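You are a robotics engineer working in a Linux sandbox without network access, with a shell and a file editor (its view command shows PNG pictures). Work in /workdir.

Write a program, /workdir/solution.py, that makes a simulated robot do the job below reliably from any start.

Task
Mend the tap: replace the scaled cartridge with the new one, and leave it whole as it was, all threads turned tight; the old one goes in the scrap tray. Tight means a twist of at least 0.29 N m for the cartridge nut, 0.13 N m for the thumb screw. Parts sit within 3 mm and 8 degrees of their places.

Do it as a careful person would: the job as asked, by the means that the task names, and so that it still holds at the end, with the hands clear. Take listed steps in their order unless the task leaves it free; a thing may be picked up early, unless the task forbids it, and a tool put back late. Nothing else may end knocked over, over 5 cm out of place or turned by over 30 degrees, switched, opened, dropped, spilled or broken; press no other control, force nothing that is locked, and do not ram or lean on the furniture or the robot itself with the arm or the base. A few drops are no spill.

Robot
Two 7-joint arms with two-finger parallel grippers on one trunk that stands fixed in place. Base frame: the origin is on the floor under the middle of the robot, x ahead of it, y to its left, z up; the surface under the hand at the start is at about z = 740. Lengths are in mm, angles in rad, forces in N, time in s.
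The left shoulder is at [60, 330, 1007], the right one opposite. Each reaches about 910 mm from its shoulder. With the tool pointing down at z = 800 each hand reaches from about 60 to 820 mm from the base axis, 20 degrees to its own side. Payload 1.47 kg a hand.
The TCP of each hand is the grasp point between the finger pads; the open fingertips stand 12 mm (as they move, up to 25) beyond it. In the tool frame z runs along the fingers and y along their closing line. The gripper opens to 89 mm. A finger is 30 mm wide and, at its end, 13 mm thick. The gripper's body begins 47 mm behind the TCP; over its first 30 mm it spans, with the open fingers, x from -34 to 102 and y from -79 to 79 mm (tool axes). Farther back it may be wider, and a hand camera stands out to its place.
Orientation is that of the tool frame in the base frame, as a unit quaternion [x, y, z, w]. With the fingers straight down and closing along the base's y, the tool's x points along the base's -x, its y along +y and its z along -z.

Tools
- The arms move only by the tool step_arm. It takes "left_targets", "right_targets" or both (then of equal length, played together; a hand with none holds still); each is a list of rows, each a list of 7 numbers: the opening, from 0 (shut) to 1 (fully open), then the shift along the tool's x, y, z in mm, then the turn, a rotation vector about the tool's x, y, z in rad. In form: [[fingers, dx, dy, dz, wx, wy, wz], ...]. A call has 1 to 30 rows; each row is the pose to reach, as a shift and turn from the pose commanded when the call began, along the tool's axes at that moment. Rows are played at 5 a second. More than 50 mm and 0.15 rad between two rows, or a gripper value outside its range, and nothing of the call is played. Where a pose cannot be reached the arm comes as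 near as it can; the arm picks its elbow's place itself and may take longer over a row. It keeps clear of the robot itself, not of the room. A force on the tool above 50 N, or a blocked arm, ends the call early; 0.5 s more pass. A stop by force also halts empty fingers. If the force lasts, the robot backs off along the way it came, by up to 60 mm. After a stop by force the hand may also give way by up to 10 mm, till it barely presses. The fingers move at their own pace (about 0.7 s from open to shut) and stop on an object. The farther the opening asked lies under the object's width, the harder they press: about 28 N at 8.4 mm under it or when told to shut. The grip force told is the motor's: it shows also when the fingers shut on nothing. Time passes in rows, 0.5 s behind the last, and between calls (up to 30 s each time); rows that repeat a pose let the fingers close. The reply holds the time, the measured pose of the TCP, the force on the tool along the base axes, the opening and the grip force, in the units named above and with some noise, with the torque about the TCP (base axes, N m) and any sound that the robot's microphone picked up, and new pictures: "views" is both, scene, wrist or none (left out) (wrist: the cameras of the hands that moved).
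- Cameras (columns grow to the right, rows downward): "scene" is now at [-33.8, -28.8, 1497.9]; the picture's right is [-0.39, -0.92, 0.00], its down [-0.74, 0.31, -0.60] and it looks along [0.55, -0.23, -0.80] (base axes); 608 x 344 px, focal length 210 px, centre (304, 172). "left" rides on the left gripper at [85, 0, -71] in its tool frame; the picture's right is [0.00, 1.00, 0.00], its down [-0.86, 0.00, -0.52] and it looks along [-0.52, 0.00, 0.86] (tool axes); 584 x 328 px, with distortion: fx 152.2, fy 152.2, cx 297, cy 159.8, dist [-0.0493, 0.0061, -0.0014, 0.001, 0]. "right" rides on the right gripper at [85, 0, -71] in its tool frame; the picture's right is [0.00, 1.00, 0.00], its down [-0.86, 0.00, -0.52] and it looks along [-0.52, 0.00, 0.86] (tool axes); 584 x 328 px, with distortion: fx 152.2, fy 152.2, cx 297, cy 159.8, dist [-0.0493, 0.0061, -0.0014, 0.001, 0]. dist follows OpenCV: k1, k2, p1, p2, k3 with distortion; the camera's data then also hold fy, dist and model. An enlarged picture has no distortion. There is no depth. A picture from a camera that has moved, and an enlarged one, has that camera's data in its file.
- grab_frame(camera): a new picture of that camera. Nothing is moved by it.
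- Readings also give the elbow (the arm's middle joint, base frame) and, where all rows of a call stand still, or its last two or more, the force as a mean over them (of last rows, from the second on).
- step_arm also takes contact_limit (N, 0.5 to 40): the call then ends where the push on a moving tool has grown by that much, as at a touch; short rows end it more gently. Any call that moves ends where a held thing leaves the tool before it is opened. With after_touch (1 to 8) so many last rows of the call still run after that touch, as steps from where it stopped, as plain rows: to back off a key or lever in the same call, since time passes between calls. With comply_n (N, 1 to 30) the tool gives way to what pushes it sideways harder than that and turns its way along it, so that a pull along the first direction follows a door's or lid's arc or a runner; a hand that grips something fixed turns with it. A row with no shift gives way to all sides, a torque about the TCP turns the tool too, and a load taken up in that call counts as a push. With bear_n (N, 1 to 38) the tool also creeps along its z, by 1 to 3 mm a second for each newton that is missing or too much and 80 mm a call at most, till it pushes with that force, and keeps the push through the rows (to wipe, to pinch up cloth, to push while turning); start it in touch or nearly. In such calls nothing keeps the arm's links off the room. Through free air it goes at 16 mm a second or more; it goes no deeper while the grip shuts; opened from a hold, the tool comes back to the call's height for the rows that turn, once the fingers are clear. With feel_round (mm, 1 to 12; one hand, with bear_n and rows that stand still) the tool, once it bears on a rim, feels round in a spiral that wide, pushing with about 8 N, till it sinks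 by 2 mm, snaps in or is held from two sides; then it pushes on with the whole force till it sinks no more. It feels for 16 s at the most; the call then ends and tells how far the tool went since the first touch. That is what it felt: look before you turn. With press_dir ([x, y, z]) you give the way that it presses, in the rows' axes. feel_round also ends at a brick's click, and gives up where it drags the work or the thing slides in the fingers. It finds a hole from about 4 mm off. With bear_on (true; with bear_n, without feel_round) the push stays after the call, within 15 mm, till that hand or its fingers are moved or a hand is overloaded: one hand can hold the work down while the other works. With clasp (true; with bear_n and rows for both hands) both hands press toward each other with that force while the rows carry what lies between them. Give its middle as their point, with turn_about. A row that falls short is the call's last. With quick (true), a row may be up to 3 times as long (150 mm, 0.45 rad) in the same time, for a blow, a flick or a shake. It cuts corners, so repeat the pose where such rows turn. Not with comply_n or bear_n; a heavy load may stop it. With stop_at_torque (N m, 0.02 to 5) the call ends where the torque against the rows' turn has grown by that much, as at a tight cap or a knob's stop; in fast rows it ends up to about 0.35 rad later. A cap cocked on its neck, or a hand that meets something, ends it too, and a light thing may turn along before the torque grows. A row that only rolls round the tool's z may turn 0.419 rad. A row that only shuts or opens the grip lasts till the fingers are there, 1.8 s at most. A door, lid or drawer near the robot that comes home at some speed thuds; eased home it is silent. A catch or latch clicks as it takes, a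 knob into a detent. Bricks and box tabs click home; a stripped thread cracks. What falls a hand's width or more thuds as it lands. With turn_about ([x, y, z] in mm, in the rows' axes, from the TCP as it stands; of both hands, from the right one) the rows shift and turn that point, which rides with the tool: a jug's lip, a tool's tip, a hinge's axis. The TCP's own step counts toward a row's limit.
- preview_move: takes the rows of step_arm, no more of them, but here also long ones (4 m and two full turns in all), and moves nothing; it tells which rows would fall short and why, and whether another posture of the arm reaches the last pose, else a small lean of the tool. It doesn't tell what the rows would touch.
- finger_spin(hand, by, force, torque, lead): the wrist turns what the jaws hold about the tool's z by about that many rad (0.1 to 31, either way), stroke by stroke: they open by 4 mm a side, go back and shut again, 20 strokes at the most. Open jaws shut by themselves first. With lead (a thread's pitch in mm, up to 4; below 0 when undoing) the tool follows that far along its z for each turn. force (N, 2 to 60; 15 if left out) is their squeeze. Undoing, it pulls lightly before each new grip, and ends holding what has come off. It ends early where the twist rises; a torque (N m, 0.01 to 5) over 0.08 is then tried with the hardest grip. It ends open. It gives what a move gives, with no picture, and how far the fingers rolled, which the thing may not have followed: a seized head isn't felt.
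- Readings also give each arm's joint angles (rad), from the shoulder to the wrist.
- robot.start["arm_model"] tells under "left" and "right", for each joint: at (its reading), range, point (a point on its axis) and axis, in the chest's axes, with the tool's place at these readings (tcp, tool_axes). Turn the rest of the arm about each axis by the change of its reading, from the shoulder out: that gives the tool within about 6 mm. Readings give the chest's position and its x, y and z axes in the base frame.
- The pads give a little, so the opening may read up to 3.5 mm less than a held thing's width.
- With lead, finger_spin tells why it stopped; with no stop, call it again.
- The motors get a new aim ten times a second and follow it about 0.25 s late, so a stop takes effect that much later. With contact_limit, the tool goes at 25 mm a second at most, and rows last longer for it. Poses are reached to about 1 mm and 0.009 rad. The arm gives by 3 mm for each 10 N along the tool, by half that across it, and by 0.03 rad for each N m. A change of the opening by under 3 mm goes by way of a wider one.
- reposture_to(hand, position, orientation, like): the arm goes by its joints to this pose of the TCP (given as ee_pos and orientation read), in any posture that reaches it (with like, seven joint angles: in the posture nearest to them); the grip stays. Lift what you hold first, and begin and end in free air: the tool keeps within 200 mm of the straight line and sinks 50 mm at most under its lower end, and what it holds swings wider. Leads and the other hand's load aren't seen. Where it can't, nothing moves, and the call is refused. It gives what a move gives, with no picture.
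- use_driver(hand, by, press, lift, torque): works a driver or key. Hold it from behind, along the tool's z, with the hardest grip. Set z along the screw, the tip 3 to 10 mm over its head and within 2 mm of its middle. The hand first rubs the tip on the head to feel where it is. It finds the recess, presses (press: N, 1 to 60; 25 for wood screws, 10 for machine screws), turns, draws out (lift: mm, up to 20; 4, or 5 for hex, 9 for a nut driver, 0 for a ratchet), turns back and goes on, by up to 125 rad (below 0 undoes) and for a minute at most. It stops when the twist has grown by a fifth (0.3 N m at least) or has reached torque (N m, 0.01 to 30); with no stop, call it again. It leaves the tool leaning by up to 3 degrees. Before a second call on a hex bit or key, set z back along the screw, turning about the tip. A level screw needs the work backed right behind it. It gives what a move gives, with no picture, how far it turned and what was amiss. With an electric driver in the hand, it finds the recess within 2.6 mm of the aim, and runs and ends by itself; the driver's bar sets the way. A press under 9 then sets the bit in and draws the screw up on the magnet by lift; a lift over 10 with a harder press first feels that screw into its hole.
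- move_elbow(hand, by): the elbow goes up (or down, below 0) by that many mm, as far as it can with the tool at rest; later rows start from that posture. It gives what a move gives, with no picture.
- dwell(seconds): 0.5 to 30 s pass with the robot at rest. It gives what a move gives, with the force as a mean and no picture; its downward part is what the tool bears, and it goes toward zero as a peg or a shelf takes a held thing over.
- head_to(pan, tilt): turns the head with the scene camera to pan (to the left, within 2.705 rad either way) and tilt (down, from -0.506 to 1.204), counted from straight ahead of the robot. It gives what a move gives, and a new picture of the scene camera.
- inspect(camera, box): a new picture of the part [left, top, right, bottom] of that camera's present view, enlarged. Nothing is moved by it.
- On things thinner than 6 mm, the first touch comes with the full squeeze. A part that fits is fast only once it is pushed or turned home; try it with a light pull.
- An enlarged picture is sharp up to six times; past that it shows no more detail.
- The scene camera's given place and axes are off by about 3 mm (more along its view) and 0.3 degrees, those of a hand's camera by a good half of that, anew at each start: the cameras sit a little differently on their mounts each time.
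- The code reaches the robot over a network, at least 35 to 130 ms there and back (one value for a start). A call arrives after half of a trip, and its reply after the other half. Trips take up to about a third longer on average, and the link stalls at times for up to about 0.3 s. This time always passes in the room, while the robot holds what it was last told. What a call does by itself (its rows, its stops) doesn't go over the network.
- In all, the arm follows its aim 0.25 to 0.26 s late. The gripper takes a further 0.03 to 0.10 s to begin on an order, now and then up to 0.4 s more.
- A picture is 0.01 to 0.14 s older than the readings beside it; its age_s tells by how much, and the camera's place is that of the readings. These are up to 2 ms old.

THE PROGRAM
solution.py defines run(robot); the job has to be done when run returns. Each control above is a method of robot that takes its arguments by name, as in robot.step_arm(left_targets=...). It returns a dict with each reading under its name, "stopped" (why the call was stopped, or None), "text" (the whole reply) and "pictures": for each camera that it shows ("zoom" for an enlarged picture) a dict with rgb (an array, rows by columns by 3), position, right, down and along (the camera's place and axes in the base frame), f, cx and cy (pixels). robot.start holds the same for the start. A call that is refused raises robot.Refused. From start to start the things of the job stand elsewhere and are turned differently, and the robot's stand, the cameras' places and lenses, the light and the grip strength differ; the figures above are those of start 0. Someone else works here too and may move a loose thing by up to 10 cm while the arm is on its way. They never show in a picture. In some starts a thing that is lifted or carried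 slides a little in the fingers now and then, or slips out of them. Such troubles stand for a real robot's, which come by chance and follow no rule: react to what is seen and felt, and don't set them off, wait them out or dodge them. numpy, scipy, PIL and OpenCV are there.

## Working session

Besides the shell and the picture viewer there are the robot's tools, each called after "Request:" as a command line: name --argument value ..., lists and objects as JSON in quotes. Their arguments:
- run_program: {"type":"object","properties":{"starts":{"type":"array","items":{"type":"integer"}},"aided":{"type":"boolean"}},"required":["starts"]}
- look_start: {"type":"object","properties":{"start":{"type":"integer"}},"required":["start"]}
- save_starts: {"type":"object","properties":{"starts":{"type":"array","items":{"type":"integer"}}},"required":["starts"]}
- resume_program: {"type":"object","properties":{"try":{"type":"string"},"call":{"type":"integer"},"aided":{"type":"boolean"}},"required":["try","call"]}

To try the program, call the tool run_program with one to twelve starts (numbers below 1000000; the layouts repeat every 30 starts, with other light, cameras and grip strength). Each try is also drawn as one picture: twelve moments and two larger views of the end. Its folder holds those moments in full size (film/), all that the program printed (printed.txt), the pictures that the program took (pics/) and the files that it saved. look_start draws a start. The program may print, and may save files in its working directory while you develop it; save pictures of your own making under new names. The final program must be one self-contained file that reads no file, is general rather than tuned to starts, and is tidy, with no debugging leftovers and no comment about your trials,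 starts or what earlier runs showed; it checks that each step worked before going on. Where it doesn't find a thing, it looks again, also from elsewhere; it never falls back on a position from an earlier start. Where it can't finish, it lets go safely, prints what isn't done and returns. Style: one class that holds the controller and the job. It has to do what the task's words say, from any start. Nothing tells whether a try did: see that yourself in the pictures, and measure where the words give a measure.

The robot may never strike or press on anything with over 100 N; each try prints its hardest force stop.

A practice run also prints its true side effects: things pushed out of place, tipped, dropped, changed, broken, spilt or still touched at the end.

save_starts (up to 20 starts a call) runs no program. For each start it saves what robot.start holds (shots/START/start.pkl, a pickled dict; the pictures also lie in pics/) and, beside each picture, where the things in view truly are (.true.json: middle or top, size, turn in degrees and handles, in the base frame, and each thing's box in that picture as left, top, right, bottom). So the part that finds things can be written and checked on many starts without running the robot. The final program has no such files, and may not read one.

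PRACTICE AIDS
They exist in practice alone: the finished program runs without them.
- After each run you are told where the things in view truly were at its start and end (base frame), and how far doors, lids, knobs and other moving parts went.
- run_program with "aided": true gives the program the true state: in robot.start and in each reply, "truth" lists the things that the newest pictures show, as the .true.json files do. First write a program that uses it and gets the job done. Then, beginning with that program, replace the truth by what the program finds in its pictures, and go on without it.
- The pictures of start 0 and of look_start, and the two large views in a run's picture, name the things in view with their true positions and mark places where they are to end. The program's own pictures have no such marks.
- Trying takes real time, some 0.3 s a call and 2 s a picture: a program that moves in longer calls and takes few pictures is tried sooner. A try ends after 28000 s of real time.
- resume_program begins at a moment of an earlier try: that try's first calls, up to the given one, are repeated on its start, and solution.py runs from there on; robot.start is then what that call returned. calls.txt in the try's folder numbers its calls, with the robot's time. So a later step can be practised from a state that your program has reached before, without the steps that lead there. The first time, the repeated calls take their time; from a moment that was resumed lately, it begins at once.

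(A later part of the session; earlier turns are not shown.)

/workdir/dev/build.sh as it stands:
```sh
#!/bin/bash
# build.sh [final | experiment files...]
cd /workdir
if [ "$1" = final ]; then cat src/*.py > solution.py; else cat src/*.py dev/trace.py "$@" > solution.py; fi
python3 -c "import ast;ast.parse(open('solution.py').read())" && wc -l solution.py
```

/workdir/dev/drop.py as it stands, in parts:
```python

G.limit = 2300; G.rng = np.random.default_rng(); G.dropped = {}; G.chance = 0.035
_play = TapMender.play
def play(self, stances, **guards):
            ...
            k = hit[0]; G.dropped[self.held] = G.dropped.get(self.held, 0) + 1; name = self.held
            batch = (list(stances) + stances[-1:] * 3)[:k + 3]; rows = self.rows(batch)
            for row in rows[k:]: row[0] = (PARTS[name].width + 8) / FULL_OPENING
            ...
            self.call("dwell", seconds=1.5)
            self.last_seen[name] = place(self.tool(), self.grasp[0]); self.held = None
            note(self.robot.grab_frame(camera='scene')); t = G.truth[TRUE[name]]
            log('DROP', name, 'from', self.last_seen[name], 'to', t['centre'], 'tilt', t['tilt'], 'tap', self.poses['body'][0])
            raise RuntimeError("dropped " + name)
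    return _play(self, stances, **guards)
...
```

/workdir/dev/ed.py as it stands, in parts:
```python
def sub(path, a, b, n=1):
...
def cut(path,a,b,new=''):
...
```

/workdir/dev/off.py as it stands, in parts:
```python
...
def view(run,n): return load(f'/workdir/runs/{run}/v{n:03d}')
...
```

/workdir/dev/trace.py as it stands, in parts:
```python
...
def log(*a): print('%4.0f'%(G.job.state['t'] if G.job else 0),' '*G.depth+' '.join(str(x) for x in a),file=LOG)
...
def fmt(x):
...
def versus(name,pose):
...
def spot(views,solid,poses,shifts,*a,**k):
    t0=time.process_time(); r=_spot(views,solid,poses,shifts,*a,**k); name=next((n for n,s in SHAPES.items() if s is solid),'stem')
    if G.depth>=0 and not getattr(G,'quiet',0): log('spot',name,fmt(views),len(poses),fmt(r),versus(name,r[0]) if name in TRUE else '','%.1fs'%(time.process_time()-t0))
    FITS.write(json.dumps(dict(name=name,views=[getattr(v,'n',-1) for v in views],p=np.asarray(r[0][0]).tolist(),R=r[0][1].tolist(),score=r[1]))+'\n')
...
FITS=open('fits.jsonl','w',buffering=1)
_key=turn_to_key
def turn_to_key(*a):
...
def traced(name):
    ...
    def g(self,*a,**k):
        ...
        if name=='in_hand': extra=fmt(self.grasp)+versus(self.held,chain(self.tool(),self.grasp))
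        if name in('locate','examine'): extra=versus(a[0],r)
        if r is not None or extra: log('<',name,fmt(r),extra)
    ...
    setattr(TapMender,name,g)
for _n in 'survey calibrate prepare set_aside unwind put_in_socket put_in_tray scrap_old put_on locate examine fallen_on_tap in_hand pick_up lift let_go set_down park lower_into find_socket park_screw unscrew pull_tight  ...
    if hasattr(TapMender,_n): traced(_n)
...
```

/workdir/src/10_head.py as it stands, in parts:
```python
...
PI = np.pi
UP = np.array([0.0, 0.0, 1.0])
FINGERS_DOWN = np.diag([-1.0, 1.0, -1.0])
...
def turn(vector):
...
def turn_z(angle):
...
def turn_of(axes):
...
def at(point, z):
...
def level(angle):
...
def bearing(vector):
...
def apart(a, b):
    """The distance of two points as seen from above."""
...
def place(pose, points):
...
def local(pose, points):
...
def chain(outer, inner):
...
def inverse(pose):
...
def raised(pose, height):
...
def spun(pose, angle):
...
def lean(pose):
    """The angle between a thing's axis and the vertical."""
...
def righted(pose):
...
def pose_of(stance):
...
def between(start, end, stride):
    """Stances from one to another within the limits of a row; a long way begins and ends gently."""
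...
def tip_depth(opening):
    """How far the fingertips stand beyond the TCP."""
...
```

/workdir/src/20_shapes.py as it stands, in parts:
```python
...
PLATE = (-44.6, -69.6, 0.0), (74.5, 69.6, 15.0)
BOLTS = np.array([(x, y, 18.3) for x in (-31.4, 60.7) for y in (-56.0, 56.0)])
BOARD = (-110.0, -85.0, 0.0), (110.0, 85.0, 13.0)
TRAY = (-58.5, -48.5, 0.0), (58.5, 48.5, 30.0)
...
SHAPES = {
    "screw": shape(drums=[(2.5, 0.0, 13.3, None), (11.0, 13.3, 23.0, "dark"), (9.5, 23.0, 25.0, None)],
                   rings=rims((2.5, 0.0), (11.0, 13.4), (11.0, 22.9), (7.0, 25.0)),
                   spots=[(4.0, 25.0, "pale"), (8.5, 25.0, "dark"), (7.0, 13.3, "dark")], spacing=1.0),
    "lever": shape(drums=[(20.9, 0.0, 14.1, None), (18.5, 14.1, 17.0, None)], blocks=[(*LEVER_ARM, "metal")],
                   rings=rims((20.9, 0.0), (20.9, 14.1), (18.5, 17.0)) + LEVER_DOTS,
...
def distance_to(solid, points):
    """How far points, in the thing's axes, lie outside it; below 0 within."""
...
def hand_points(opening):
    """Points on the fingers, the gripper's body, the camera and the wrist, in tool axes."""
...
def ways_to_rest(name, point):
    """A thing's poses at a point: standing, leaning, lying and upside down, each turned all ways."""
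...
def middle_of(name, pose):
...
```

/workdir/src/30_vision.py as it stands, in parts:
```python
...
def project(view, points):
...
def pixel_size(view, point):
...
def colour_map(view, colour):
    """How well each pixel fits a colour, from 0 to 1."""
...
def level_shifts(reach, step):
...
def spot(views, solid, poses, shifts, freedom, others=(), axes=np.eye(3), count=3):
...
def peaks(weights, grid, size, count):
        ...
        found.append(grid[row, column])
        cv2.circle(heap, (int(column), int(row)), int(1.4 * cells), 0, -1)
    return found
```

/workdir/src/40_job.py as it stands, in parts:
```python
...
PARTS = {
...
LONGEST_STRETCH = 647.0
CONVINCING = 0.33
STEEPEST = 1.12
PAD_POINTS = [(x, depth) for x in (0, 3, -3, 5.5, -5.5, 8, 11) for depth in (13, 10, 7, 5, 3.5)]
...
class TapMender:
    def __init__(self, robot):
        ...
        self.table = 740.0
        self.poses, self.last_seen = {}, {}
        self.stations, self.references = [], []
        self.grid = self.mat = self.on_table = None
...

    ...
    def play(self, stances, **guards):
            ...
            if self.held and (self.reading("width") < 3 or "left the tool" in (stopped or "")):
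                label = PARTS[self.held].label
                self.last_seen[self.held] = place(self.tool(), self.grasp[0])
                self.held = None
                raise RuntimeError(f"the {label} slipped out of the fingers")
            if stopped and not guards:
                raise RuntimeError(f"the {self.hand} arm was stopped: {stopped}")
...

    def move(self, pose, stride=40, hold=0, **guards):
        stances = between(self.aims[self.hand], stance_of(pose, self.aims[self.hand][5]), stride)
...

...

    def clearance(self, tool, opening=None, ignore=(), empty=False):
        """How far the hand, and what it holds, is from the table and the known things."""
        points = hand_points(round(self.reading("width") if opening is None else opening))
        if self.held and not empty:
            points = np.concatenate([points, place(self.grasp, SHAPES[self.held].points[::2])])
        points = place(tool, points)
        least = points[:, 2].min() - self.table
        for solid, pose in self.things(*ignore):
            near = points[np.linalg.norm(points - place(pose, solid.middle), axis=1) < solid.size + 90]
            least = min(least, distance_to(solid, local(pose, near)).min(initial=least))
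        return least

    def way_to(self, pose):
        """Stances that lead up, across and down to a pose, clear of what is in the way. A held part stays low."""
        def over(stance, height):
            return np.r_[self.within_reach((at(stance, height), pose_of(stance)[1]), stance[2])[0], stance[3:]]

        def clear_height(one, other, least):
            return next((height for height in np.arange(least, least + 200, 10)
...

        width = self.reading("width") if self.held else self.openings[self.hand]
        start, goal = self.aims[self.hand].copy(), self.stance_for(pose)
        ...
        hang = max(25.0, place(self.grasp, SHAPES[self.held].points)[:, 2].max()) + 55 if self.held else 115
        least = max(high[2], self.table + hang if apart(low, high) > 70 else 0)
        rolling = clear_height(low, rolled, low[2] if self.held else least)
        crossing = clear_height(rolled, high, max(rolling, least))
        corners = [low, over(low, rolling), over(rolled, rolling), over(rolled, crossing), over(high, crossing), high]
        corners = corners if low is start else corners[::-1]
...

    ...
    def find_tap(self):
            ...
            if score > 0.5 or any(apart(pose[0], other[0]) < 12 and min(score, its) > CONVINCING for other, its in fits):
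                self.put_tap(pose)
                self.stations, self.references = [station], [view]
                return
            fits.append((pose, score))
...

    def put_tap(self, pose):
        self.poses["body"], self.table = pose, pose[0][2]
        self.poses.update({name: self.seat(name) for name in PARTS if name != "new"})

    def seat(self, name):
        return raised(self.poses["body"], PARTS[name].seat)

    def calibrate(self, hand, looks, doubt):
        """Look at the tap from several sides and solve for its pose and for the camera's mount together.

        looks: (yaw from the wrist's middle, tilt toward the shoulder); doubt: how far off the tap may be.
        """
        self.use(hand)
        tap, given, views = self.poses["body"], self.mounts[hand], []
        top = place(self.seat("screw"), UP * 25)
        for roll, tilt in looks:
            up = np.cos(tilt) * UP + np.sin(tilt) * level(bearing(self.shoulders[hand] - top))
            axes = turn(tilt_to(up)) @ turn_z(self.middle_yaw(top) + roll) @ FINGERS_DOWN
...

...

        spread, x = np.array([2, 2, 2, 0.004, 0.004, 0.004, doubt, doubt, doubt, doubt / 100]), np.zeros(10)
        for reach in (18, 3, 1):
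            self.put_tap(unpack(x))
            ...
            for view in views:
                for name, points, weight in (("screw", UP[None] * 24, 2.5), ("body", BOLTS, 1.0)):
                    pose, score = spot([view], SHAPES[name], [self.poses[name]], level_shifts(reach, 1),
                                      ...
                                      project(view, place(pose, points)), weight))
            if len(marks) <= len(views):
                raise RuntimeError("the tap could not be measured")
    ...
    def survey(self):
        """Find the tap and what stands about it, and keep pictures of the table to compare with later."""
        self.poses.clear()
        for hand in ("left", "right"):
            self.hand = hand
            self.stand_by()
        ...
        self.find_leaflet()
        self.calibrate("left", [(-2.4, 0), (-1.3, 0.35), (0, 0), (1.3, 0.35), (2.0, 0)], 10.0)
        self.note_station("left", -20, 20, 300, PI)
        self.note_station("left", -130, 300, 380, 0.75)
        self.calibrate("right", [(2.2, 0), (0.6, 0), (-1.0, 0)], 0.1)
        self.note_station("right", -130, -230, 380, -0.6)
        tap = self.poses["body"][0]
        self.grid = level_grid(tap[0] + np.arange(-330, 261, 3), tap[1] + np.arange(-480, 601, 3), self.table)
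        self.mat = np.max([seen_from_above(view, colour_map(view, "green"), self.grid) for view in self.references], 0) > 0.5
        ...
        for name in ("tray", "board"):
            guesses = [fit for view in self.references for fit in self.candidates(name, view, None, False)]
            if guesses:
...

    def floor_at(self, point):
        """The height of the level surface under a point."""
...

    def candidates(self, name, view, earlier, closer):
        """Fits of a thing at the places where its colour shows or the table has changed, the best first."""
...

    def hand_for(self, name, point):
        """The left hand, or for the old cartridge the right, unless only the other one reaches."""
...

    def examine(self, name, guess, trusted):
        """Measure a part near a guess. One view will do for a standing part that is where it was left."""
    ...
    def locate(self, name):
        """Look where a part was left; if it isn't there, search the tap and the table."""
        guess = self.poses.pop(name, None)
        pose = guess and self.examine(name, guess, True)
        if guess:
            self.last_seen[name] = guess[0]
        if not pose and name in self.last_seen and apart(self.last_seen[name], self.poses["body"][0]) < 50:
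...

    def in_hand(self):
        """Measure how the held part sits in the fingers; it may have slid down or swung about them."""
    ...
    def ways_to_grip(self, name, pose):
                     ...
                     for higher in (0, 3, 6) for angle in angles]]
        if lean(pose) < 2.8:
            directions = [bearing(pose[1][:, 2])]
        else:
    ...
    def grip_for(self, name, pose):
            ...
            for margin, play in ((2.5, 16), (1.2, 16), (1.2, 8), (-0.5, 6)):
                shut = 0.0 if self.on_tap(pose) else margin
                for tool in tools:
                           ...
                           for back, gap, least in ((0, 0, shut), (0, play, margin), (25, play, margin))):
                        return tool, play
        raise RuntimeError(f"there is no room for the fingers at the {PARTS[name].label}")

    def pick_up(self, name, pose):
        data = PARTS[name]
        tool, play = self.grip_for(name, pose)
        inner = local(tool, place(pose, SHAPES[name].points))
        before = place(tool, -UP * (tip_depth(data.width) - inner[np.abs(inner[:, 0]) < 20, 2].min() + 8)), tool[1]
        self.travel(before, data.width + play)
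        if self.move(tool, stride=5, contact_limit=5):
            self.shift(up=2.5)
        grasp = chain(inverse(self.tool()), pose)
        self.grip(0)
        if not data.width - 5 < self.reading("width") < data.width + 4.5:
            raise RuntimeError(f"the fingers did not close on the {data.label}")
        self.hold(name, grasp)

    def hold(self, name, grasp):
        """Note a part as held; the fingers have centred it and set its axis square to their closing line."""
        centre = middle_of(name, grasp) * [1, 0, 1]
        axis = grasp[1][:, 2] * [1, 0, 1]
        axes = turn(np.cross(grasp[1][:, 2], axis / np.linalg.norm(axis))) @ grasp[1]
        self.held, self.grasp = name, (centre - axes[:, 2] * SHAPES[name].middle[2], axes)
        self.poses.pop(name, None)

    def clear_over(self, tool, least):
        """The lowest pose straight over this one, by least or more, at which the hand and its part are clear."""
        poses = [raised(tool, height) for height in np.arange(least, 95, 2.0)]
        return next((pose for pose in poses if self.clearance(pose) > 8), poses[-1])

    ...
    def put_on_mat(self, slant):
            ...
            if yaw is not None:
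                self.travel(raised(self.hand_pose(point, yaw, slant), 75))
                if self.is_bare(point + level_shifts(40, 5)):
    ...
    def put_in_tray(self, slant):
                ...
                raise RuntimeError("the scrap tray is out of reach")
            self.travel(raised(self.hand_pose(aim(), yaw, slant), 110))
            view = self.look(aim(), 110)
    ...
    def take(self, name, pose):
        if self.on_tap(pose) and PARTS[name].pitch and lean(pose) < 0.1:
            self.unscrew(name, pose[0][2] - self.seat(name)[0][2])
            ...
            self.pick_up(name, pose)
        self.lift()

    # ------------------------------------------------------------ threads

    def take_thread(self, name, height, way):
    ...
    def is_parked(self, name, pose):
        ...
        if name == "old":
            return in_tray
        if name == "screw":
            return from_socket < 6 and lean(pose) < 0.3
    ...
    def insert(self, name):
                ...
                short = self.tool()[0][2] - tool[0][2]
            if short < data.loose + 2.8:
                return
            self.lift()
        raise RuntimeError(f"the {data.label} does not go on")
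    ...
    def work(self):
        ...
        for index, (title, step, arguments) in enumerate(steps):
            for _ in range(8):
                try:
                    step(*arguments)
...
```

View /workdir/pics/a.png

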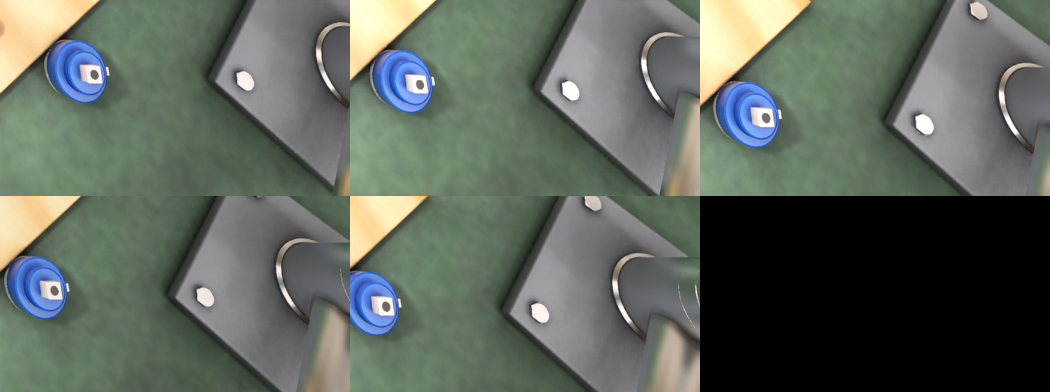

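```bash
cd /workdir && python3 - <<'EOF'
import sys; sys.path.insert(0,'dev')
from ed import *
sub('v','int(1.4 * cells), 0, -1)','int(1.2 * cells) + 4, 0, -1)')
sub('j','CONVINCING = 0.33\n','CONVINCING, SURE = 0.33, 0.39\n')
sub('j','''        self.poses, self.last_seen = {}, {}
''','''        self.poses, self.last_seen, self.fallen = {}, {}, set()
''')
sub('j','''                label = PARTS[self.held].label
                self.last_seen[self.held] = place(self.tool(), self.grasp[0])
                self.held = None
                raise RuntimeError(f"the {label} slipped out of the fingers")
''','''                self.lose_part()
''')
sub('j','''    def move(self, pose, stride=40''','''    def lose_part(self):
        name, self.held = self.held, None
        self.last_seen[name] = place(self.tool(), self.grasp[0])
        self.fallen.add(name)
        raise RuntimeError(f"the {PARTS[name].label} slipped out of the fingers")

    def move(self, pose, stride=40''')
cut('j','    def clearance(','    def way_to(','''    def clearance(self, tool, opening=None, ignore=(), empty=False):
        """How far the hand, and what it holds, is from the table and the known things.

        A part that is missing may stand anywhere on the table, or high on the tap.
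        """
        points = hand_points(round(self.reading("width") if opening is None else opening))
        if self.held and not empty:
            points = np.concatenate([points, place(self.grasp, SHAPES[self.held].points[::2])])
        points = place(tool, points)
        missing = [(SHAPES[name], raised(self.seat(name), 22)) for name in PARTS
                   if name in self.last_seen and name not in self.poses and name != self.held]
        least = points[:, 2].min() - self.table - 75 * bool(missing)
        for solid, pose in self.things(*ignore) + missing:
            near = points[np.linalg.norm(points - place(pose, solid.middle), axis=1) < solid.size + 60]
            least = min(least, distance_to(solid, local(pose, near)).min(initial=least))
        return least

''')
cut('j','        def clear_height(','        width = self.reading("width") if self.held else','''        def clear_height(one, other, least, margins):
            return next((height for margin in margins for height in np.arange(least, least + 200, 7)
                         if all(self.clearance(pose_of(stance), width) > margin
                                for stance in between(over(one, height), over(other, height), 15))), least + 200)

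''')
sub('j','''        rolling = clear_height(low, rolled, low[2] if self.held else least)
        crossing = clear_height(rolled, high, max(rolling, least))
''','''        rolling = clear_height(low, rolled, low[2] if self.held else least, [7])
        crossing = clear_height(rolled, high, max(rolling, least), [20, 7] if self.held and far else [7])
''')
sub('j','''        least = max(high[2], self.table + hang if apart(low, high) > 70 else 0)
''','''        far = apart(low, high) > 50
        least = max(high[2], self.table + hang * far)
''')
cut('j','    def floor_at(','    def candidates(','''    def floors_near(self, name, point):
        """The heights at which a thing may rest near a point."""
        if name not in PARTS:
            return {self.table}
        if self.on_tap(point):
            return {self.seat(name)[0][2] + height for height in (PARTS[name].loose / 2, PARTS[name].entry)}
        floors = np.full(6, self.table)
        for other, (low, high), top in (("board", BOARD, 14.0), ("body", PLATE, PLATE[1][2]), ("tray", TRAY, 4.0)):
            if other in self.poses:
                around = local(self.poses[other], [point + level(angle) * 20 for angle in range(6)])[:, :2]
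                floors[np.all((around > low[:2]) & (around < high[:2]), axis=1)] += top
        return set(floors)

    def rests_near(self, name, view, point, reach):
        """The best fit of a thing that rests, any way up, near where the view shows a point."""
        solid, eye, poses = SHAPES[name], view.camera[0], []
        for floor in self.floors_near(name, point):
            for pose in ways_to_rest(name, at(point, floor)):
                centre = place(pose, solid.middle)
                seen_at = eye + (point - eye) * (centre[2] - eye[2]) / (point[2] - eye[2])
                poses.append((pose[0] + seen_at - centre, pose[1]))
        step, tilt, count = (2.5, 0.1, 6) if name in PARTS else (reach / 8, 0, 3)
        return spot([view], solid, poses, level_shifts(reach, step), (10, 10, 0.3, tilt, tilt, 0.2),
                    self.things(name), count=count)

''')
cut('j','    def candidates(','    def hand_for(','''    def candidates(self, name, view, earlier=None):
        """Fits of a thing, the best first, at the places where its colour shows or the table has changed."""
        solid, grid = SHAPES[name], self.grid + UP * 18
        size = 0.8 * (min(solid.size, 30) if name in PARTS else solid.size)
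        if name in COLOURS:
            points = peaks(seen_from_above(view, colour_map(view, COLOURS[name]), grid) * self.on_table, grid, size, 3)
        else:
            known = [place(pose, SHAPES[other].points) for other in PARTS
                     for pose in (self.seat(other), self.poses.get(other)) if pose]
            known = project(view, np.concatenate(known))
            points = [point for point in peaks(changes(view, earlier, grid) * self.on_table, grid, size, 12)
                      if np.linalg.norm(known - project(view, point), axis=1).min() * pixel_size(view, point) > 8][:5]
        fits = [self.rests_near(name, self.look(point, solid.size + 45) if name in PARTS else view, point,
                                max(0.5 * solid.size, 18)) for point in points]
        return sorted((fit for fit in fits if fit[1] > 0.8 * CONVINCING), key=lambda fit: -fit[1])

    def search(self, name):
        """Yield places where a thing may be, from one station after the other."""
        order = list(zip(self.stations, self.references))
        if name in self.last_seen:
            order.sort(key=lambda entry: apart(entry[0][1] + level(entry[0][2]) * 100, self.last_seen[name]))
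        for station, earlier in order:
            if not self.held or station[0] == self.hand:
                for pose, _ in self.candidates(name, self.overview(station), earlier)[:2]:
                    yield pose

''')
sub('j','self.candidates(name, view, None, False)]','self.candidates(name, view)]')
sub('j','tap[1] + np.arange(-480, 601, 3)','tap[1] + np.arange(-540, 721, 3)')
cut('j','    def examine(','    def in_hand(','''    def examine(self, name, guess):
        """Measure a part near a guess; gives its pose and a score. One view will do for a part that stands
        where it was left. Any other counts as missing, and is looked at from two sides."""
        solid, others = SHAPES[name], self.things(name)
        self.use(self.hand_for(name, guess[0]))
        keyed = PARTS[name].angles is not None and lean(guess) < 0.45
        views = [self.look_at(name, guess, bearing(-guess[1][:, 0]) if keyed else None)]
        tilt = 0.04 if name == "lever" else 0.01
        poses = [spun(guess, angle) for angle in ((0, 0.1, -0.1) if name == "lever" else (0,))]
        pose, score = spot(views, solid, poses, level_shifts(14, 1), (3, 3, 0.3, tilt, tilt, 0.1), others)
        if not (name in self.poses and lean(guess) < 0.2 and score > SURE and apart(pose[0], guess[0]) < 4):
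            self.poses.pop(name, None)
            anew = self.rests_near(name, views[0], place(guess, solid.middle), max(0.8 * solid.size, 20))
            pose, score = max((pose, score), anew, key=lambda fit: fit[1])
            if score < 0.7 * CONVINCING:
                return pose, score
            views.insert(0, self.look_at(name, pose, shun=views))
            pose, score = spot_any_way(views, name, place(pose, solid.middle), others)
            if lean(pose) < 0.07 and name != "lever":
                pose = refine(views, solid, righted(pose), (3, 3, 3, 0, 0, 0.1), others)[0]
            score *= place(pose, solid.points)[:, 2].min() > min(self.floors_near(name, pose[0])) - 7
        while name == "new" and lean(pose) < 0.45 and score > CONVINCING:
            pose, clear = turn_to_key(views[::-1], pose, others)
            if clear > CONVINCING or len(views) > 3:
                break
            views.insert(0, self.look_at(name, pose, shun=views))
        return pose, score

    def on_tap(self, point):
        return apart(point, self.poses["body"][0]) < 40 and point[2] > self.table + 60

    def guesses(self, name):
        """Yield where to look for a part: where it was left, then on the tap, then all over the table."""
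        if name in self.poses:
            self.last_seen[name] = self.poses[name][0]
            yield self.poses[name]
        if name in self.last_seen:
            yield raised(self.seat(name), PARTS[name].loose / 2)
        yield from self.search(name)

    def locate(self, name):
        best, best_score = None, CONVINCING
        for guess in self.guesses(name):
            pose, score = self.examine(name, guess)
            if score > best_score:
                best, best_score = pose, score
            if score > SURE:
                break
        if best is None:
            raise RuntimeError(f"the {PARTS[name].label} was not found")
        self.poses[name] = best
        return best

''')
sub('j','shut = 0.0 if self.on_tap(pose) else margin','shut = 0.0 if self.on_tap(pose[0]) else margin')
sub('j','if self.on_tap(pose) and PARTS[name].pitch and lean(pose) < 0.1:','if self.on_tap(pose[0]) and PARTS[name].pitch and lean(pose) < 0.1:')
sub('j','''        if lean(pose) < 2.8:
            directions''','''        if name == "lever" and abs(pose[1][2, 1]) > 0.35:
            return []
        if lean(pose) < 2.8:
            directions''')
sub('j','''                        return tool, play
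        raise RuntimeError(f"there is no room for the fingers at the {PARTS[name].label}")

''','''                        return tool, play
        return None, None

    def drag(self, name, pose):
        """Press the shut fingers on a part and draw it into the open; a lever that lies on edge falls flat."""
        def path(way, tilt, yaw):
            axes = turn(np.cross(UP, way) * tilt) @ turn_z(yaw) @ FINGERS_DOWN
            return [(top + way * far + UP * 14 * tilt - axes[:, 2] * tip_depth(0), axes) for far in (4, 20, 40)]

        def merit(choice):
            tools = path(*choice)
            rooms = [min(self.clearance(tool, 0, (name,)), 25) for tool in tools]
            return (sum(rooms) + 100 * min(*rooms, 2) - 1000 * (not all(map(self.reaches, tools))) - 10 * choice[1]
                    - 0.1 * apart(tools[-1][0], self.poses["body"][0]) - 60 * on_edge * choice[0] @ pose[1][:, 2])

        top = at(middle_of(name, pose), place(pose, SHAPES[name].points)[:, 2].max())
        on_edge = name == "lever" and 0.45 < lean(pose) < 2.8
        way, tilt, yaw = max(((level(angle), tilt, self.middle_yaw(top) + roll) for angle in np.arange(12) * PI / 6
                              for tilt in (0, 0.4) for roll in np.linspace(-2.4, 2.4, 7)), key=merit)
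        start = path(way, tilt, yaw)[0]
        if self.reaches(start) and self.clearance(start, 0, (name,)) > 0:
            self.travel(raised(start, 20), 0)
            if self.move(raised(start, -12), stride=3, contact_limit=2.5):
                touch = pose_of(self.aims[self.hand])
                self.move((touch[0] + way * 36, touch[1]), stride=4, bear_n=4)
                self.poses[name] = pose[0] + way * 25, pose[1]
            self.shift(up=45)

''')
sub('j','''        tool, play = self.grip_for(name, pose)
''','''        tool, play = self.grip_for(name, pose)
        if tool is None:
            self.drag(name, pose)
            raise RuntimeError(f"the fingers had no room at the {data.label}")
''')
sub('j','''        self.poses.pop(name, None)

    def clear_over''','''        self.poses.pop(name, None)
        self.fallen.discard(name)

    def clear_over''')
sub('j','''            return in_tray
''','''            return in_tray and name not in self.fallen
''')
sub('j','self.travel(raised(self.hand_pose(point, yaw, slant), 75))','self.travel(raised(self.hand_pose(point, yaw, slant), 50))')
sub('j','self.travel(raised(self.hand_pose(aim(), yaw, slant), 110))','self.travel(raised(self.hand_pose(aim(), yaw, slant), 55))')
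sub('j','''            if short < data.loose + 2.8:
                return
''','''            if -3.3 < short < data.loose + 2.8:
                return
''')
sub('t',"if name in('locate','examine'): extra=versus(a[0],r)","if name=='locate': extra=versus(a[0],r)\n        if name=='examine': extra=versus(a[0],r[0])")
sub('t',"examine fallen_on_tap","examine drag watch_tap")
sub('t','''    if G.depth>=0 and not''','''    if not getattr(G,'inner',0) and not''')
sub('t','''_key=turn_to_key''','''_any=spot_any_way
def spot_any_way(views,name,*a):
    t0=time.process_time(); G.inner=1; r=_any(views,name,*a); G.inner=0; log('any',name,fmt(views),fmt(r),versus(name,r[0]),'%.1fs'%(time.process_time()-t0)); return r
_key=turn_to_key''')
sub('dev/drop.py','''            self.last_seen[name] = place(self.tool(), self.grasp[0]); self.held = None
''','')
sub('dev/drop.py',"'from', self.last_seen[name]","'from', place(self.tool(), self.grasp[0])")
sub('dev/drop.py','raise RuntimeError("dropped " + name)','self.lose_part()')
EOF
grep -h "< lower_into" runs/021_start*/log.txt | awk '{print $4}' | sort -n | tr '\n' ' '
```

```text
-1.12 -0.46 -0.30 -0.24 -0.24 -0.14 -0.12 -0.10 -0.06 -0.03 0.03 0.12 0.13 0.15 0.25 0.34 0.52 0.59 0.66 0.70 0.87 1.36 2.10 2.36 2.37 2.59 2.84 2.86 2.96 3.00 3.07 3.16 3.24 3.24 3.58 3.84 3.89 3.98 4.22 4.44 4.44 4.69 4.81 4.82 5.06 14.03 23.90 24.78 
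```

```bash
cd /workdir && python3 - <<'EOF'
import sys; sys.path.insert(0,'dev')
from ed import *
sub('j','''                self.put_tap(pose)
                self.stations, self.references = [station], [view]
''','''                self.poses["body"] = pose
                self.poses.update({name: self.seat(name) for name in PARTS if name != "new"})
                self.stations, self.references = [station], [view]
''')
cut('j','    def put_tap(','    def seat(','''    def put_tap(self, pose):
        """Give the tap a new pose; the parts on it go along."""
        change = chain(pose, inverse(self.poses["body"]))
        self.poses.update({name: chain(change, its) for name, its in self.poses.items() if self.on_tap(its[0])})
        self.poses["body"], self.table = pose, pose[0][2]

    def watch_tap(self):
        """Look whether the tap still stands where it was measured, and measure it anew if it doesn't."""
        tap = self.poses["body"]
        view = self.overview((self.hand, tap[0] + UP * 270, self.middle_yaw(tap[0])))
        pose, score = spot_standing(view, SHAPES["body"], [spun(tap, angle) for angle in np.arange(-3, 4) * 0.15],
                                    level_shifts(126, 6), count=4)
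        if score > CONVINCING and np.abs(place(pose, BOLTS) - place(tap, BOLTS)).max() > 3:
            self.put_tap(pose)
            self.calibrate(self.hand, [(-2.0, 0), (0, 0), (2.0, 0)], (3, 3, 0.01, 0.03), 0.01)

''')
sub('j','''    def calibrate(self, hand, looks, doubt):''','''    def calibrate(self, hand, looks, tap_doubt, mount_doubt):''')
sub('j','''        looks: (yaw from the wrist's middle, tilt toward the shoulder); doubt: how far off the tap may be.
''','''        looks: (yaw from the wrist's middle, tilt toward the shoulder); tap_doubt: how far off the tap's
        x, y, z and yaw may be; mount_doubt: how far off the camera's place may be.
''')
sub('j','''        spread, x = np.array([2, 2, 2, 0.004, 0.004, 0.004, doubt, doubt, doubt, doubt / 100]), np.zeros(10)
''','''        spread, x = np.r_[np.repeat([mount_doubt, mount_doubt / 500], 3), tap_doubt], np.zeros(10)
        features = [("body", BOLTS, 1.0)]
        if "screw" in self.poses and self.on_tap(self.poses["screw"][0]):
            features.append(("screw", UP[None] * 24, 2.5))
''')
sub('j','''in (("screw", UP[None] * 24, 2.5), ("body", BOLTS, 1.0)):''','in features:')
sub('j','if len(marks) <= len(views):','if len(marks) <= len(views) * len(features) / 2:')
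sub('j','(2.0, 0)], 10.0)','(2.0, 0)], (10, 10, 10, 0.1), 2)')
sub('j','(-1.0, 0)], 0.1)','(-1.0, 0)], (0.1, 0.1, 0.1, 0.001), 2)')
sub('j','''        if name in self.last_seen:
            yield raised''','''        if name in self.last_seen:
            self.watch_tap()
            yield raised''')
sub('j','''        self.poses.clear()
''','''        self.poses.clear()
        self.last_seen.clear()
''')
sub('j','''            self.lift()
        raise RuntimeError(f"the {data.label} does not go on")''','''            self.lift()
        self.park()
        self.watch_tap()
        raise RuntimeError(f"the {data.label} does not go on")''')
sub('j','''            for _ in range(8):
                try:''','''            for _ in range(10):
                try:''')
sub('j','''        self.last_seen.clear()
''','')
EOF
cat > dev/e9.py <<'EOF'


def experiment(job):
    job.survey(); job.prepare(); t0 = job.poses['body']
    for name in ("screw", "lever", "dome", "nut", "old"):
        job.scrap_old() if name == "old" else job.set_aside(name)
        keep = job.poses.pop(name); job.last_seen[name] = keep[0]
        pose, score = job.examine(name, raised(job.seat(name), PARTS[name].loose / 2))
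        print('absent', name, '%.2f' % score, fmt((pose[0] - job.seat(name)[0], pose[1])))
        if name in ("lever", "old"):
            job.watch_tap(); print('watch', job.poses['body'][0] - t0[0])
            job.put_tap((t0[0] + [14, -9, 0], turn_z(0.05) @ t0[1])); job.watch_tap()
            print('refind', np.round(job.poses['body'][0] - t0[0], 2), '%.4f' % turn_of(job.poses['body'][1] @ t0[1].T)[2]); job.put_tap(t0)
        job.poses[name] = keep
EOF
dev/build.sh dev/e9.py
```

```text
1754 solution.py
```

Request:
run_program --starts '[22,23,25,26]' --aided true

```text
start 22: the program ran to its end; ended at 425 s after 209 calls; force stops 0; side effects: none; picture: runs/023_start22/film.png
truly, at the start (base frame, mm): new cartridge middle [466.0, 87.0, 787.0], turned 119.0 degrees; tap lever middle [513.0, -100.0, 873.0], turned -90.0 degrees; cover dome middle [547.0, -100.0, 846.0], turned -90.0 degrees; thumb screw middle [547.0, -100.0, 881.0], turned -90.0 degrees; scrap top [607.0, -337.0, 744.0], turned -102.0 degrees; scrap tray middle [607.0, -337.0, 755.0], turned -102.0 degrees; tap kit board middle [514.0, 183.0, 754.0], turned -109.0 degrees; mixer tap middle [512.0, -100.0, 790.0], turned -90.0 degrees
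truly, at the end (base frame, mm): new cartridge middle [466.0, 87.0, 787.0], turned 119.0 degrees; tap lever middle [366.0, -45.0, 747.0], turned -108.0 degrees; cartridge nut middle [426.0, -250.0, 751.0], turned 29.0 degrees; cover dome middle [397.0, -160.0, 758.0], turned -72.0 degrees; thumb screw middle [455.0, 127.0, 769.0], turned -9.0 degrees; scaled cartridge middle [608.0, -339.0, 777.0], turned -88.0 degrees; scrap top [607.0, -337.0, 744.0], turned -102.0 degrees; mixer tap middle [512.0, -100.0, 790.0], turned -90.0 degrees; tap leaflet middle [800.0, -151.0, 873.0], turned -94.0 degrees; scrap tray middle [607.0, -337.0, 755.0], turned -102.0 degrees; tap kit board middle [514.0, 183.0, 754.0], turned -109.0 degrees; clip pack middle [462.0, 490.0, 749.0], turned -86.0 degrees; brown site box right inner wall middle [454.0, 599.0, 741.0], turned to 0.0 degrees (shut 90.0, open 0.0); brown site box right wall top middle [454.0, 628.0, 741.0], turned to 0.0 degrees (shut 90.0, open 0.0); brown site box right front ear middle [373.0, 662.0, 741.0], turned to -0.0 degrees (shut 90.0, open 0.0); olive pack middle [572.0, 490.0, 749.0], turned -86.0 degrees
truly, parts that move: brown site box right inner wall turns from 90 (shut) to 0 (open) degrees: 0 at the start, 0 to 0 on the way, 0 at the end; brown site box right wall top turns from 90 (shut) to 0 (open) degrees: 0 at the start, 0 to 0 on the way, 0 at the end; brown site box right front ear turns from 90 (shut) to 0 (open) degrees: -0 at the start, -0 to -0 on the way, -0 at the end; brown site box right outer wall turns from 90 (shut) to 0 (open) degrees: 0 at the start, 0 to 0 on the way, 0 at the end
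absent screw 0.17 ([  3.1 -18.9   3.2] ln0.97 x1.47 z1.44)
absent lever 0.00 ([ 0.6 -0.5 -0.9] ln3.06 x-3.06 z-3.09)
watch [0. 0. 0.]
refind [ 0.  -0.3  0. ] 0.0011
absent dome 0.19 ([-26.5  20.8  44.2] ln1.63 x2.64 z-1.72)
absent nut 0.00 ([-1.8  4.5 13.6] ln2.88 x-0.01 z-0.60)
absent old 0.00 ([ 6.   9.9 38.6] ln2.51 x1.20 z-2.18)
watch [0. 0. 0.]
refind [0.1 0.  0. ] 0.0016
t 425 cpu 106 pics 61

start 23: the program ran to its end; ended at 452 s after 214 calls; force stops 0; side effects: none; picture: runs/023_start23/film.png
truly, at the start (base frame, mm): new cartridge middle [436.0, 253.0, 773.0], turned -140.0 degrees; tap lever middle [513.0, -100.0, 873.0], turned -90.0 degrees; cover dome middle [547.0, -100.0, 846.0], turned -90.0 degrees; thumb screw middle [547.0, -100.0, 881.0], turned -90.0 degrees; scrap top [567.0, -293.0, 744.0], turned -84.0 degrees; tap kit board middle [442.0, 120.0, 754.0], turned -99.0 degrees; mixer tap middle [512.0, -100.0, 790.0], turned -90.0 degrees; scrap tray middle [567.0, -293.0, 755.0], turned -84.0 degrees
truly, at the end (base frame, mm): new cartridge middle [436.0, 253.0, 773.0], turned -140.0 degrees; tap lever middle [372.0, -165.0, 747.0], turned -50.0 degrees; cartridge nut middle [367.0, -56.0, 751.0], turned 34.0 degrees; cover dome middle [441.0, -235.0, 758.0], turned -93.0 degrees; thumb screw middle [393.0, 56.0, 769.0], turned 1.0 degrees; scaled cartridge middle [569.0, -293.0, 777.0], turned -79.0 degrees; scrap top [567.0, -293.0, 744.0], turned -84.0 degrees; mixer tap middle [512.0, -100.0, 790.0], turned -90.0 degrees; tap leaflet middle [774.0, -115.0, 873.0], turned -86.0 degrees; scrap tray middle [567.0, -293.0, 755.0], turned -84.0 degrees; tap kit board middle [442.0, 120.0, 754.0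], turned -99.0 degrees; clip pack middle [462.0, 490.0, 749.0], turned -86.0 degrees; brown site box right inner wall middle [454.0, 599.0, 741.0], turned to 0.0 degrees (shut 90.0, open 0.0); brown site box right wall top middle [454.0, 628.0, 741.0], turned to 0.0 degrees (shut 90.0, open 0.0); brown site box right front ear middle [372.0, 662.0, 741.0], turned to -0.0 degrees (shut 90.0, open 0.0); olive pack middle [572.0, 490.0, 749.0], turned -86.0 degrees
truly, parts that move: brown site box right inner wall turns from 90 (shut) to 0 (open) degrees: 0 at the start, 0 to 0 on the way, 0 at the end; brown site box right wall top turns from 90 (shut) to 0 (open) degrees: 0 at the start, 0 to 0 on the way, 0 at the end; brown site box right front ear turns from 90 (shut) to 0 (open) degrees: -0 at the start, -0 to -0 on the way, -0 at the end; brown site box right outer wall turns from 90 (shut) to 0 (open) degrees: 0 at the start, 0 to 0 on the way, 0 at the end; brown site box right back ear turns from 90 (shut) to 0 (open) degrees: 0 at the start, 0 to 0 on the way, 0 at the end
absent screw 0.22 ([ 2.2  4.9 15. ] ln1.64 x0.16 z-1.59)
absent lever 0.00 ([-1.   0.5  0.1] ln3.05 x-3.14 z1.80)
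watch [0. 0. 0.]
refind [-0.  -0.1  0. ] 0.0008
absent dome 0.22 ([-6.5 -7.2 62.3] ln2.15 x0.29 z-3.13)
absent nut 0.00 ([-11.2  -0.    7.1] ln0.85 x0.02 z0.35)
absent old 0.00 ([-10.3  11.7  40.5] ln2.44 x2.57 z-0.90)
watch [0. 0. 0.]
refind [-0.1 -0.1  0. ] -0.0009
t 451 cpu 116 pics 62

start 25: the program ran to its end; ended at 444 s after 210 calls; force stops 0; side effects: none; picture: runs/023_start25/film.png
truly, at the start (base frame, mm): new cartridge middle [404.0, 153.0, 787.0], turned -43.0 degrees; tap lever middle [413.0, -50.0, 873.0], turned -90.0 degrees; cover dome middle [447.0, -50.0, 846.0], turned -90.0 degrees; thumb screw middle [447.0, -50.0, 881.0], turned -90.0 degrees; scrap top [459.0, -266.0, 744.0], turned -78.0 degrees; tap kit board middle [392.0, 202.0, 754.0], turned -95.0 degrees; mixer tap middle [412.0, -50.0, 790.0], turned -90.0 degrees; scrap tray middle [459.0, -266.0, 755.0], turned -78.0 degrees
truly, at the end (base frame, mm): new cartridge middle [405.0, 154.0, 787.0], turned -43.0 degrees; tap lever middle [269.0, -115.0, 747.0], turned -56.0 degrees; cartridge nut middle [328.0, -185.0, 751.0], turned 48.0 degrees; cover dome middle [297.0, -5.0, 758.0], turned -114.0 degrees; thumb screw middle [348.0, 134.0, 769.0], turned 8.0 degrees; scaled cartridge middle [460.0, -265.0, 777.0], turned -99.0 degrees; scrap top [459.0, -266.0, 744.0], turned -78.0 degrees; mixer tap middle [412.0, -50.0, 790.0], turned -90.0 degrees; tap leaflet middle [659.0, -68.0, 873.0], turned -86.0 degrees; scrap tray middle [459.0, -266.0, 755.0], turned -78.0 degrees; tap kit board middle [392.0, 202.0, 754.0], turned -95.0 degrees; clip pack middle [362.0, 540.0, 749.0], turned -86.0 degrees; olive pack middle [472.0, 540.0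, 749.0], turned -86.0 degrees; brown site box right inner wall middle [354.0, 649.0, 741.0], turned to 0.0 degrees (shut 90.0, open 0.0); brown site box right wall top middle [354.0, 678.0, 741.0], turned to 0.0 degrees (shut 90.0, open 0.0); brown site box right outer wall middle [354.0, 707.0, 741.0], turned to 0.0 degrees (shut 90.0, open 0.0)
truly, parts that move: brown site box right inner wall turns from 90 (shut) to 0 (open) degrees: 0 at the start, 0 to 0 on the way, 0 at the end; brown site box right wall top turns from 90 (shut) to 0 (open) degrees: 0 at the start, 0 to 0 on the way, 0 at the end; brown site box right outer wall turns from 90 (shut) to 0 (open) degrees: 0 at the start, 0 to 0 on the way, 0 at the end
absent screw 0.18 ([12.7  5.  13.8] ln0.44 x1.98 z2.13)
absent lever 0.00 ([-0.  -0.7 -0.7] ln3.05 x-3.07 z-3.12)
watch [0. 0. 0.]
refind [-0.2  0.3  0. ] -0.0003
absent dome 0.31 ([-6.6 -6.3 62.4] ln2.26 x-0.26 z-3.08)
absent nut 0.00 ([ 4.6  3.8 15.2] ln2.82 x0.82 z-2.02)
absent old 0.00 ([-8.3  7.7 39.3] ln2.54 x2.27 z-0.85)
watch [0. 0. 0.]
refind [-0.3  0.1  0. ] -0.0009
t 444 cpu 107 pics 61

start 26: the program ran to its end; ended at 444 s after 211 calls; force stops 0; side effects: none; picture: runs/023_start26/film.png
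truly, at the start (base frame, mm): new cartridge middle [536.0, 302.0, 773.0], turned 115.0 degrees; tap lever middle [413.0, 0.0, 873.0], turned -90.0 degrees; cover dome middle [447.0, 0.0, 846.0], turned -90.0 degrees; thumb screw middle [447.0, 0.0, 881.0], turned -90.0 degrees; scrap top [461.0, -163.0, 744.0], turned -101.0 degrees; tap kit board middle [394.0, 283.0, 754.0], turned -84.0 degrees; mixer tap middle [412.0, 0.0, 790.0], turned -90.0 degrees; tap leaflet middle [691.0, 1.0, 873.0], turned -88.0 degrees; scrap tray middle [461.0, -163.0, 755.0], turned -101.0 degrees
truly, at the end (base frame, mm): new cartridge middle [536.0, 302.0, 773.0], turned 115.0 degrees; tap lever middle [265.0, 55.0, 747.0], turned -109.0 degrees; cartridge nut middle [342.0, -151.0, 751.0], turned 43.0 degrees; cover dome middle [296.0, -61.0, 758.0], turned -75.0 degrees; thumb screw middle [364.0, 207.0, 769.0], turned 40.0 degrees; scaled cartridge middle [455.0, -162.0, 777.0], turned -85.0 degrees; scrap top [461.0, -163.0, 744.0], turned -101.0 degrees; mixer tap middle [412.0, 0.0, 790.0], turned -90.0 degrees; scrap tray middle [461.0, -163.0, 755.0], turned -101.0 degrees; tap leaflet middle [691.0, 1.0, 873.0], turned -88.0 degrees; tap kit board middle [394.0, 283.0, 754.0], turned -84.0 degrees; clip pack middle [362.0, 590.0, 749.0], turned -86.0 degrees; olive pack middle [472.0, 590.0, 749.0], turned -86.0 degrees; brown site box right inner wall middle [354.0, 699.0, 741.0], turned to 0.0 degrees (shut 90.0, open 0.0)
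truly, parts that move: brown site box right inner wall turns from 90 (shut) to 0 (open) degrees: 0 at the start, 0 to 0 on the way, 0 at the end
absent screw 0.21 ([ 2.2  8.8 25.3] ln2.32 x1.83 z-1.30)
absent lever 0.00 ([ 0.  -0.8 -0.4] ln3.05 x-3.05 z3.13)
watch [0. 0. 0.]
refind [-0.3  0.2  0. ] 0.0006
absent dome 0.18 ([ 16.  -22.4  57.2] ln2.40 x0.41 z-2.48)
absent nut 0.28 ([ 2.3  3.2 -0.6] ln0.00 x0.79 z-0.65)
absent old 0.00 ([ 9.8  8.  38.2] ln2.52 x0.81 z-2.27)
watch [0. 0. 0.]
refind [-0.1  0.1  0. ] 0.0017
t 444 cpu 105 pics 60
```

```bash
cd /workdir && sed -i 's/\[:k + 3\]/[:k + 2]/; s/G.limit = 2300/G.limit = 2100/' dev/drop.py && dev/build.sh dev/drop.py
```

```text
1758 solution.py
```

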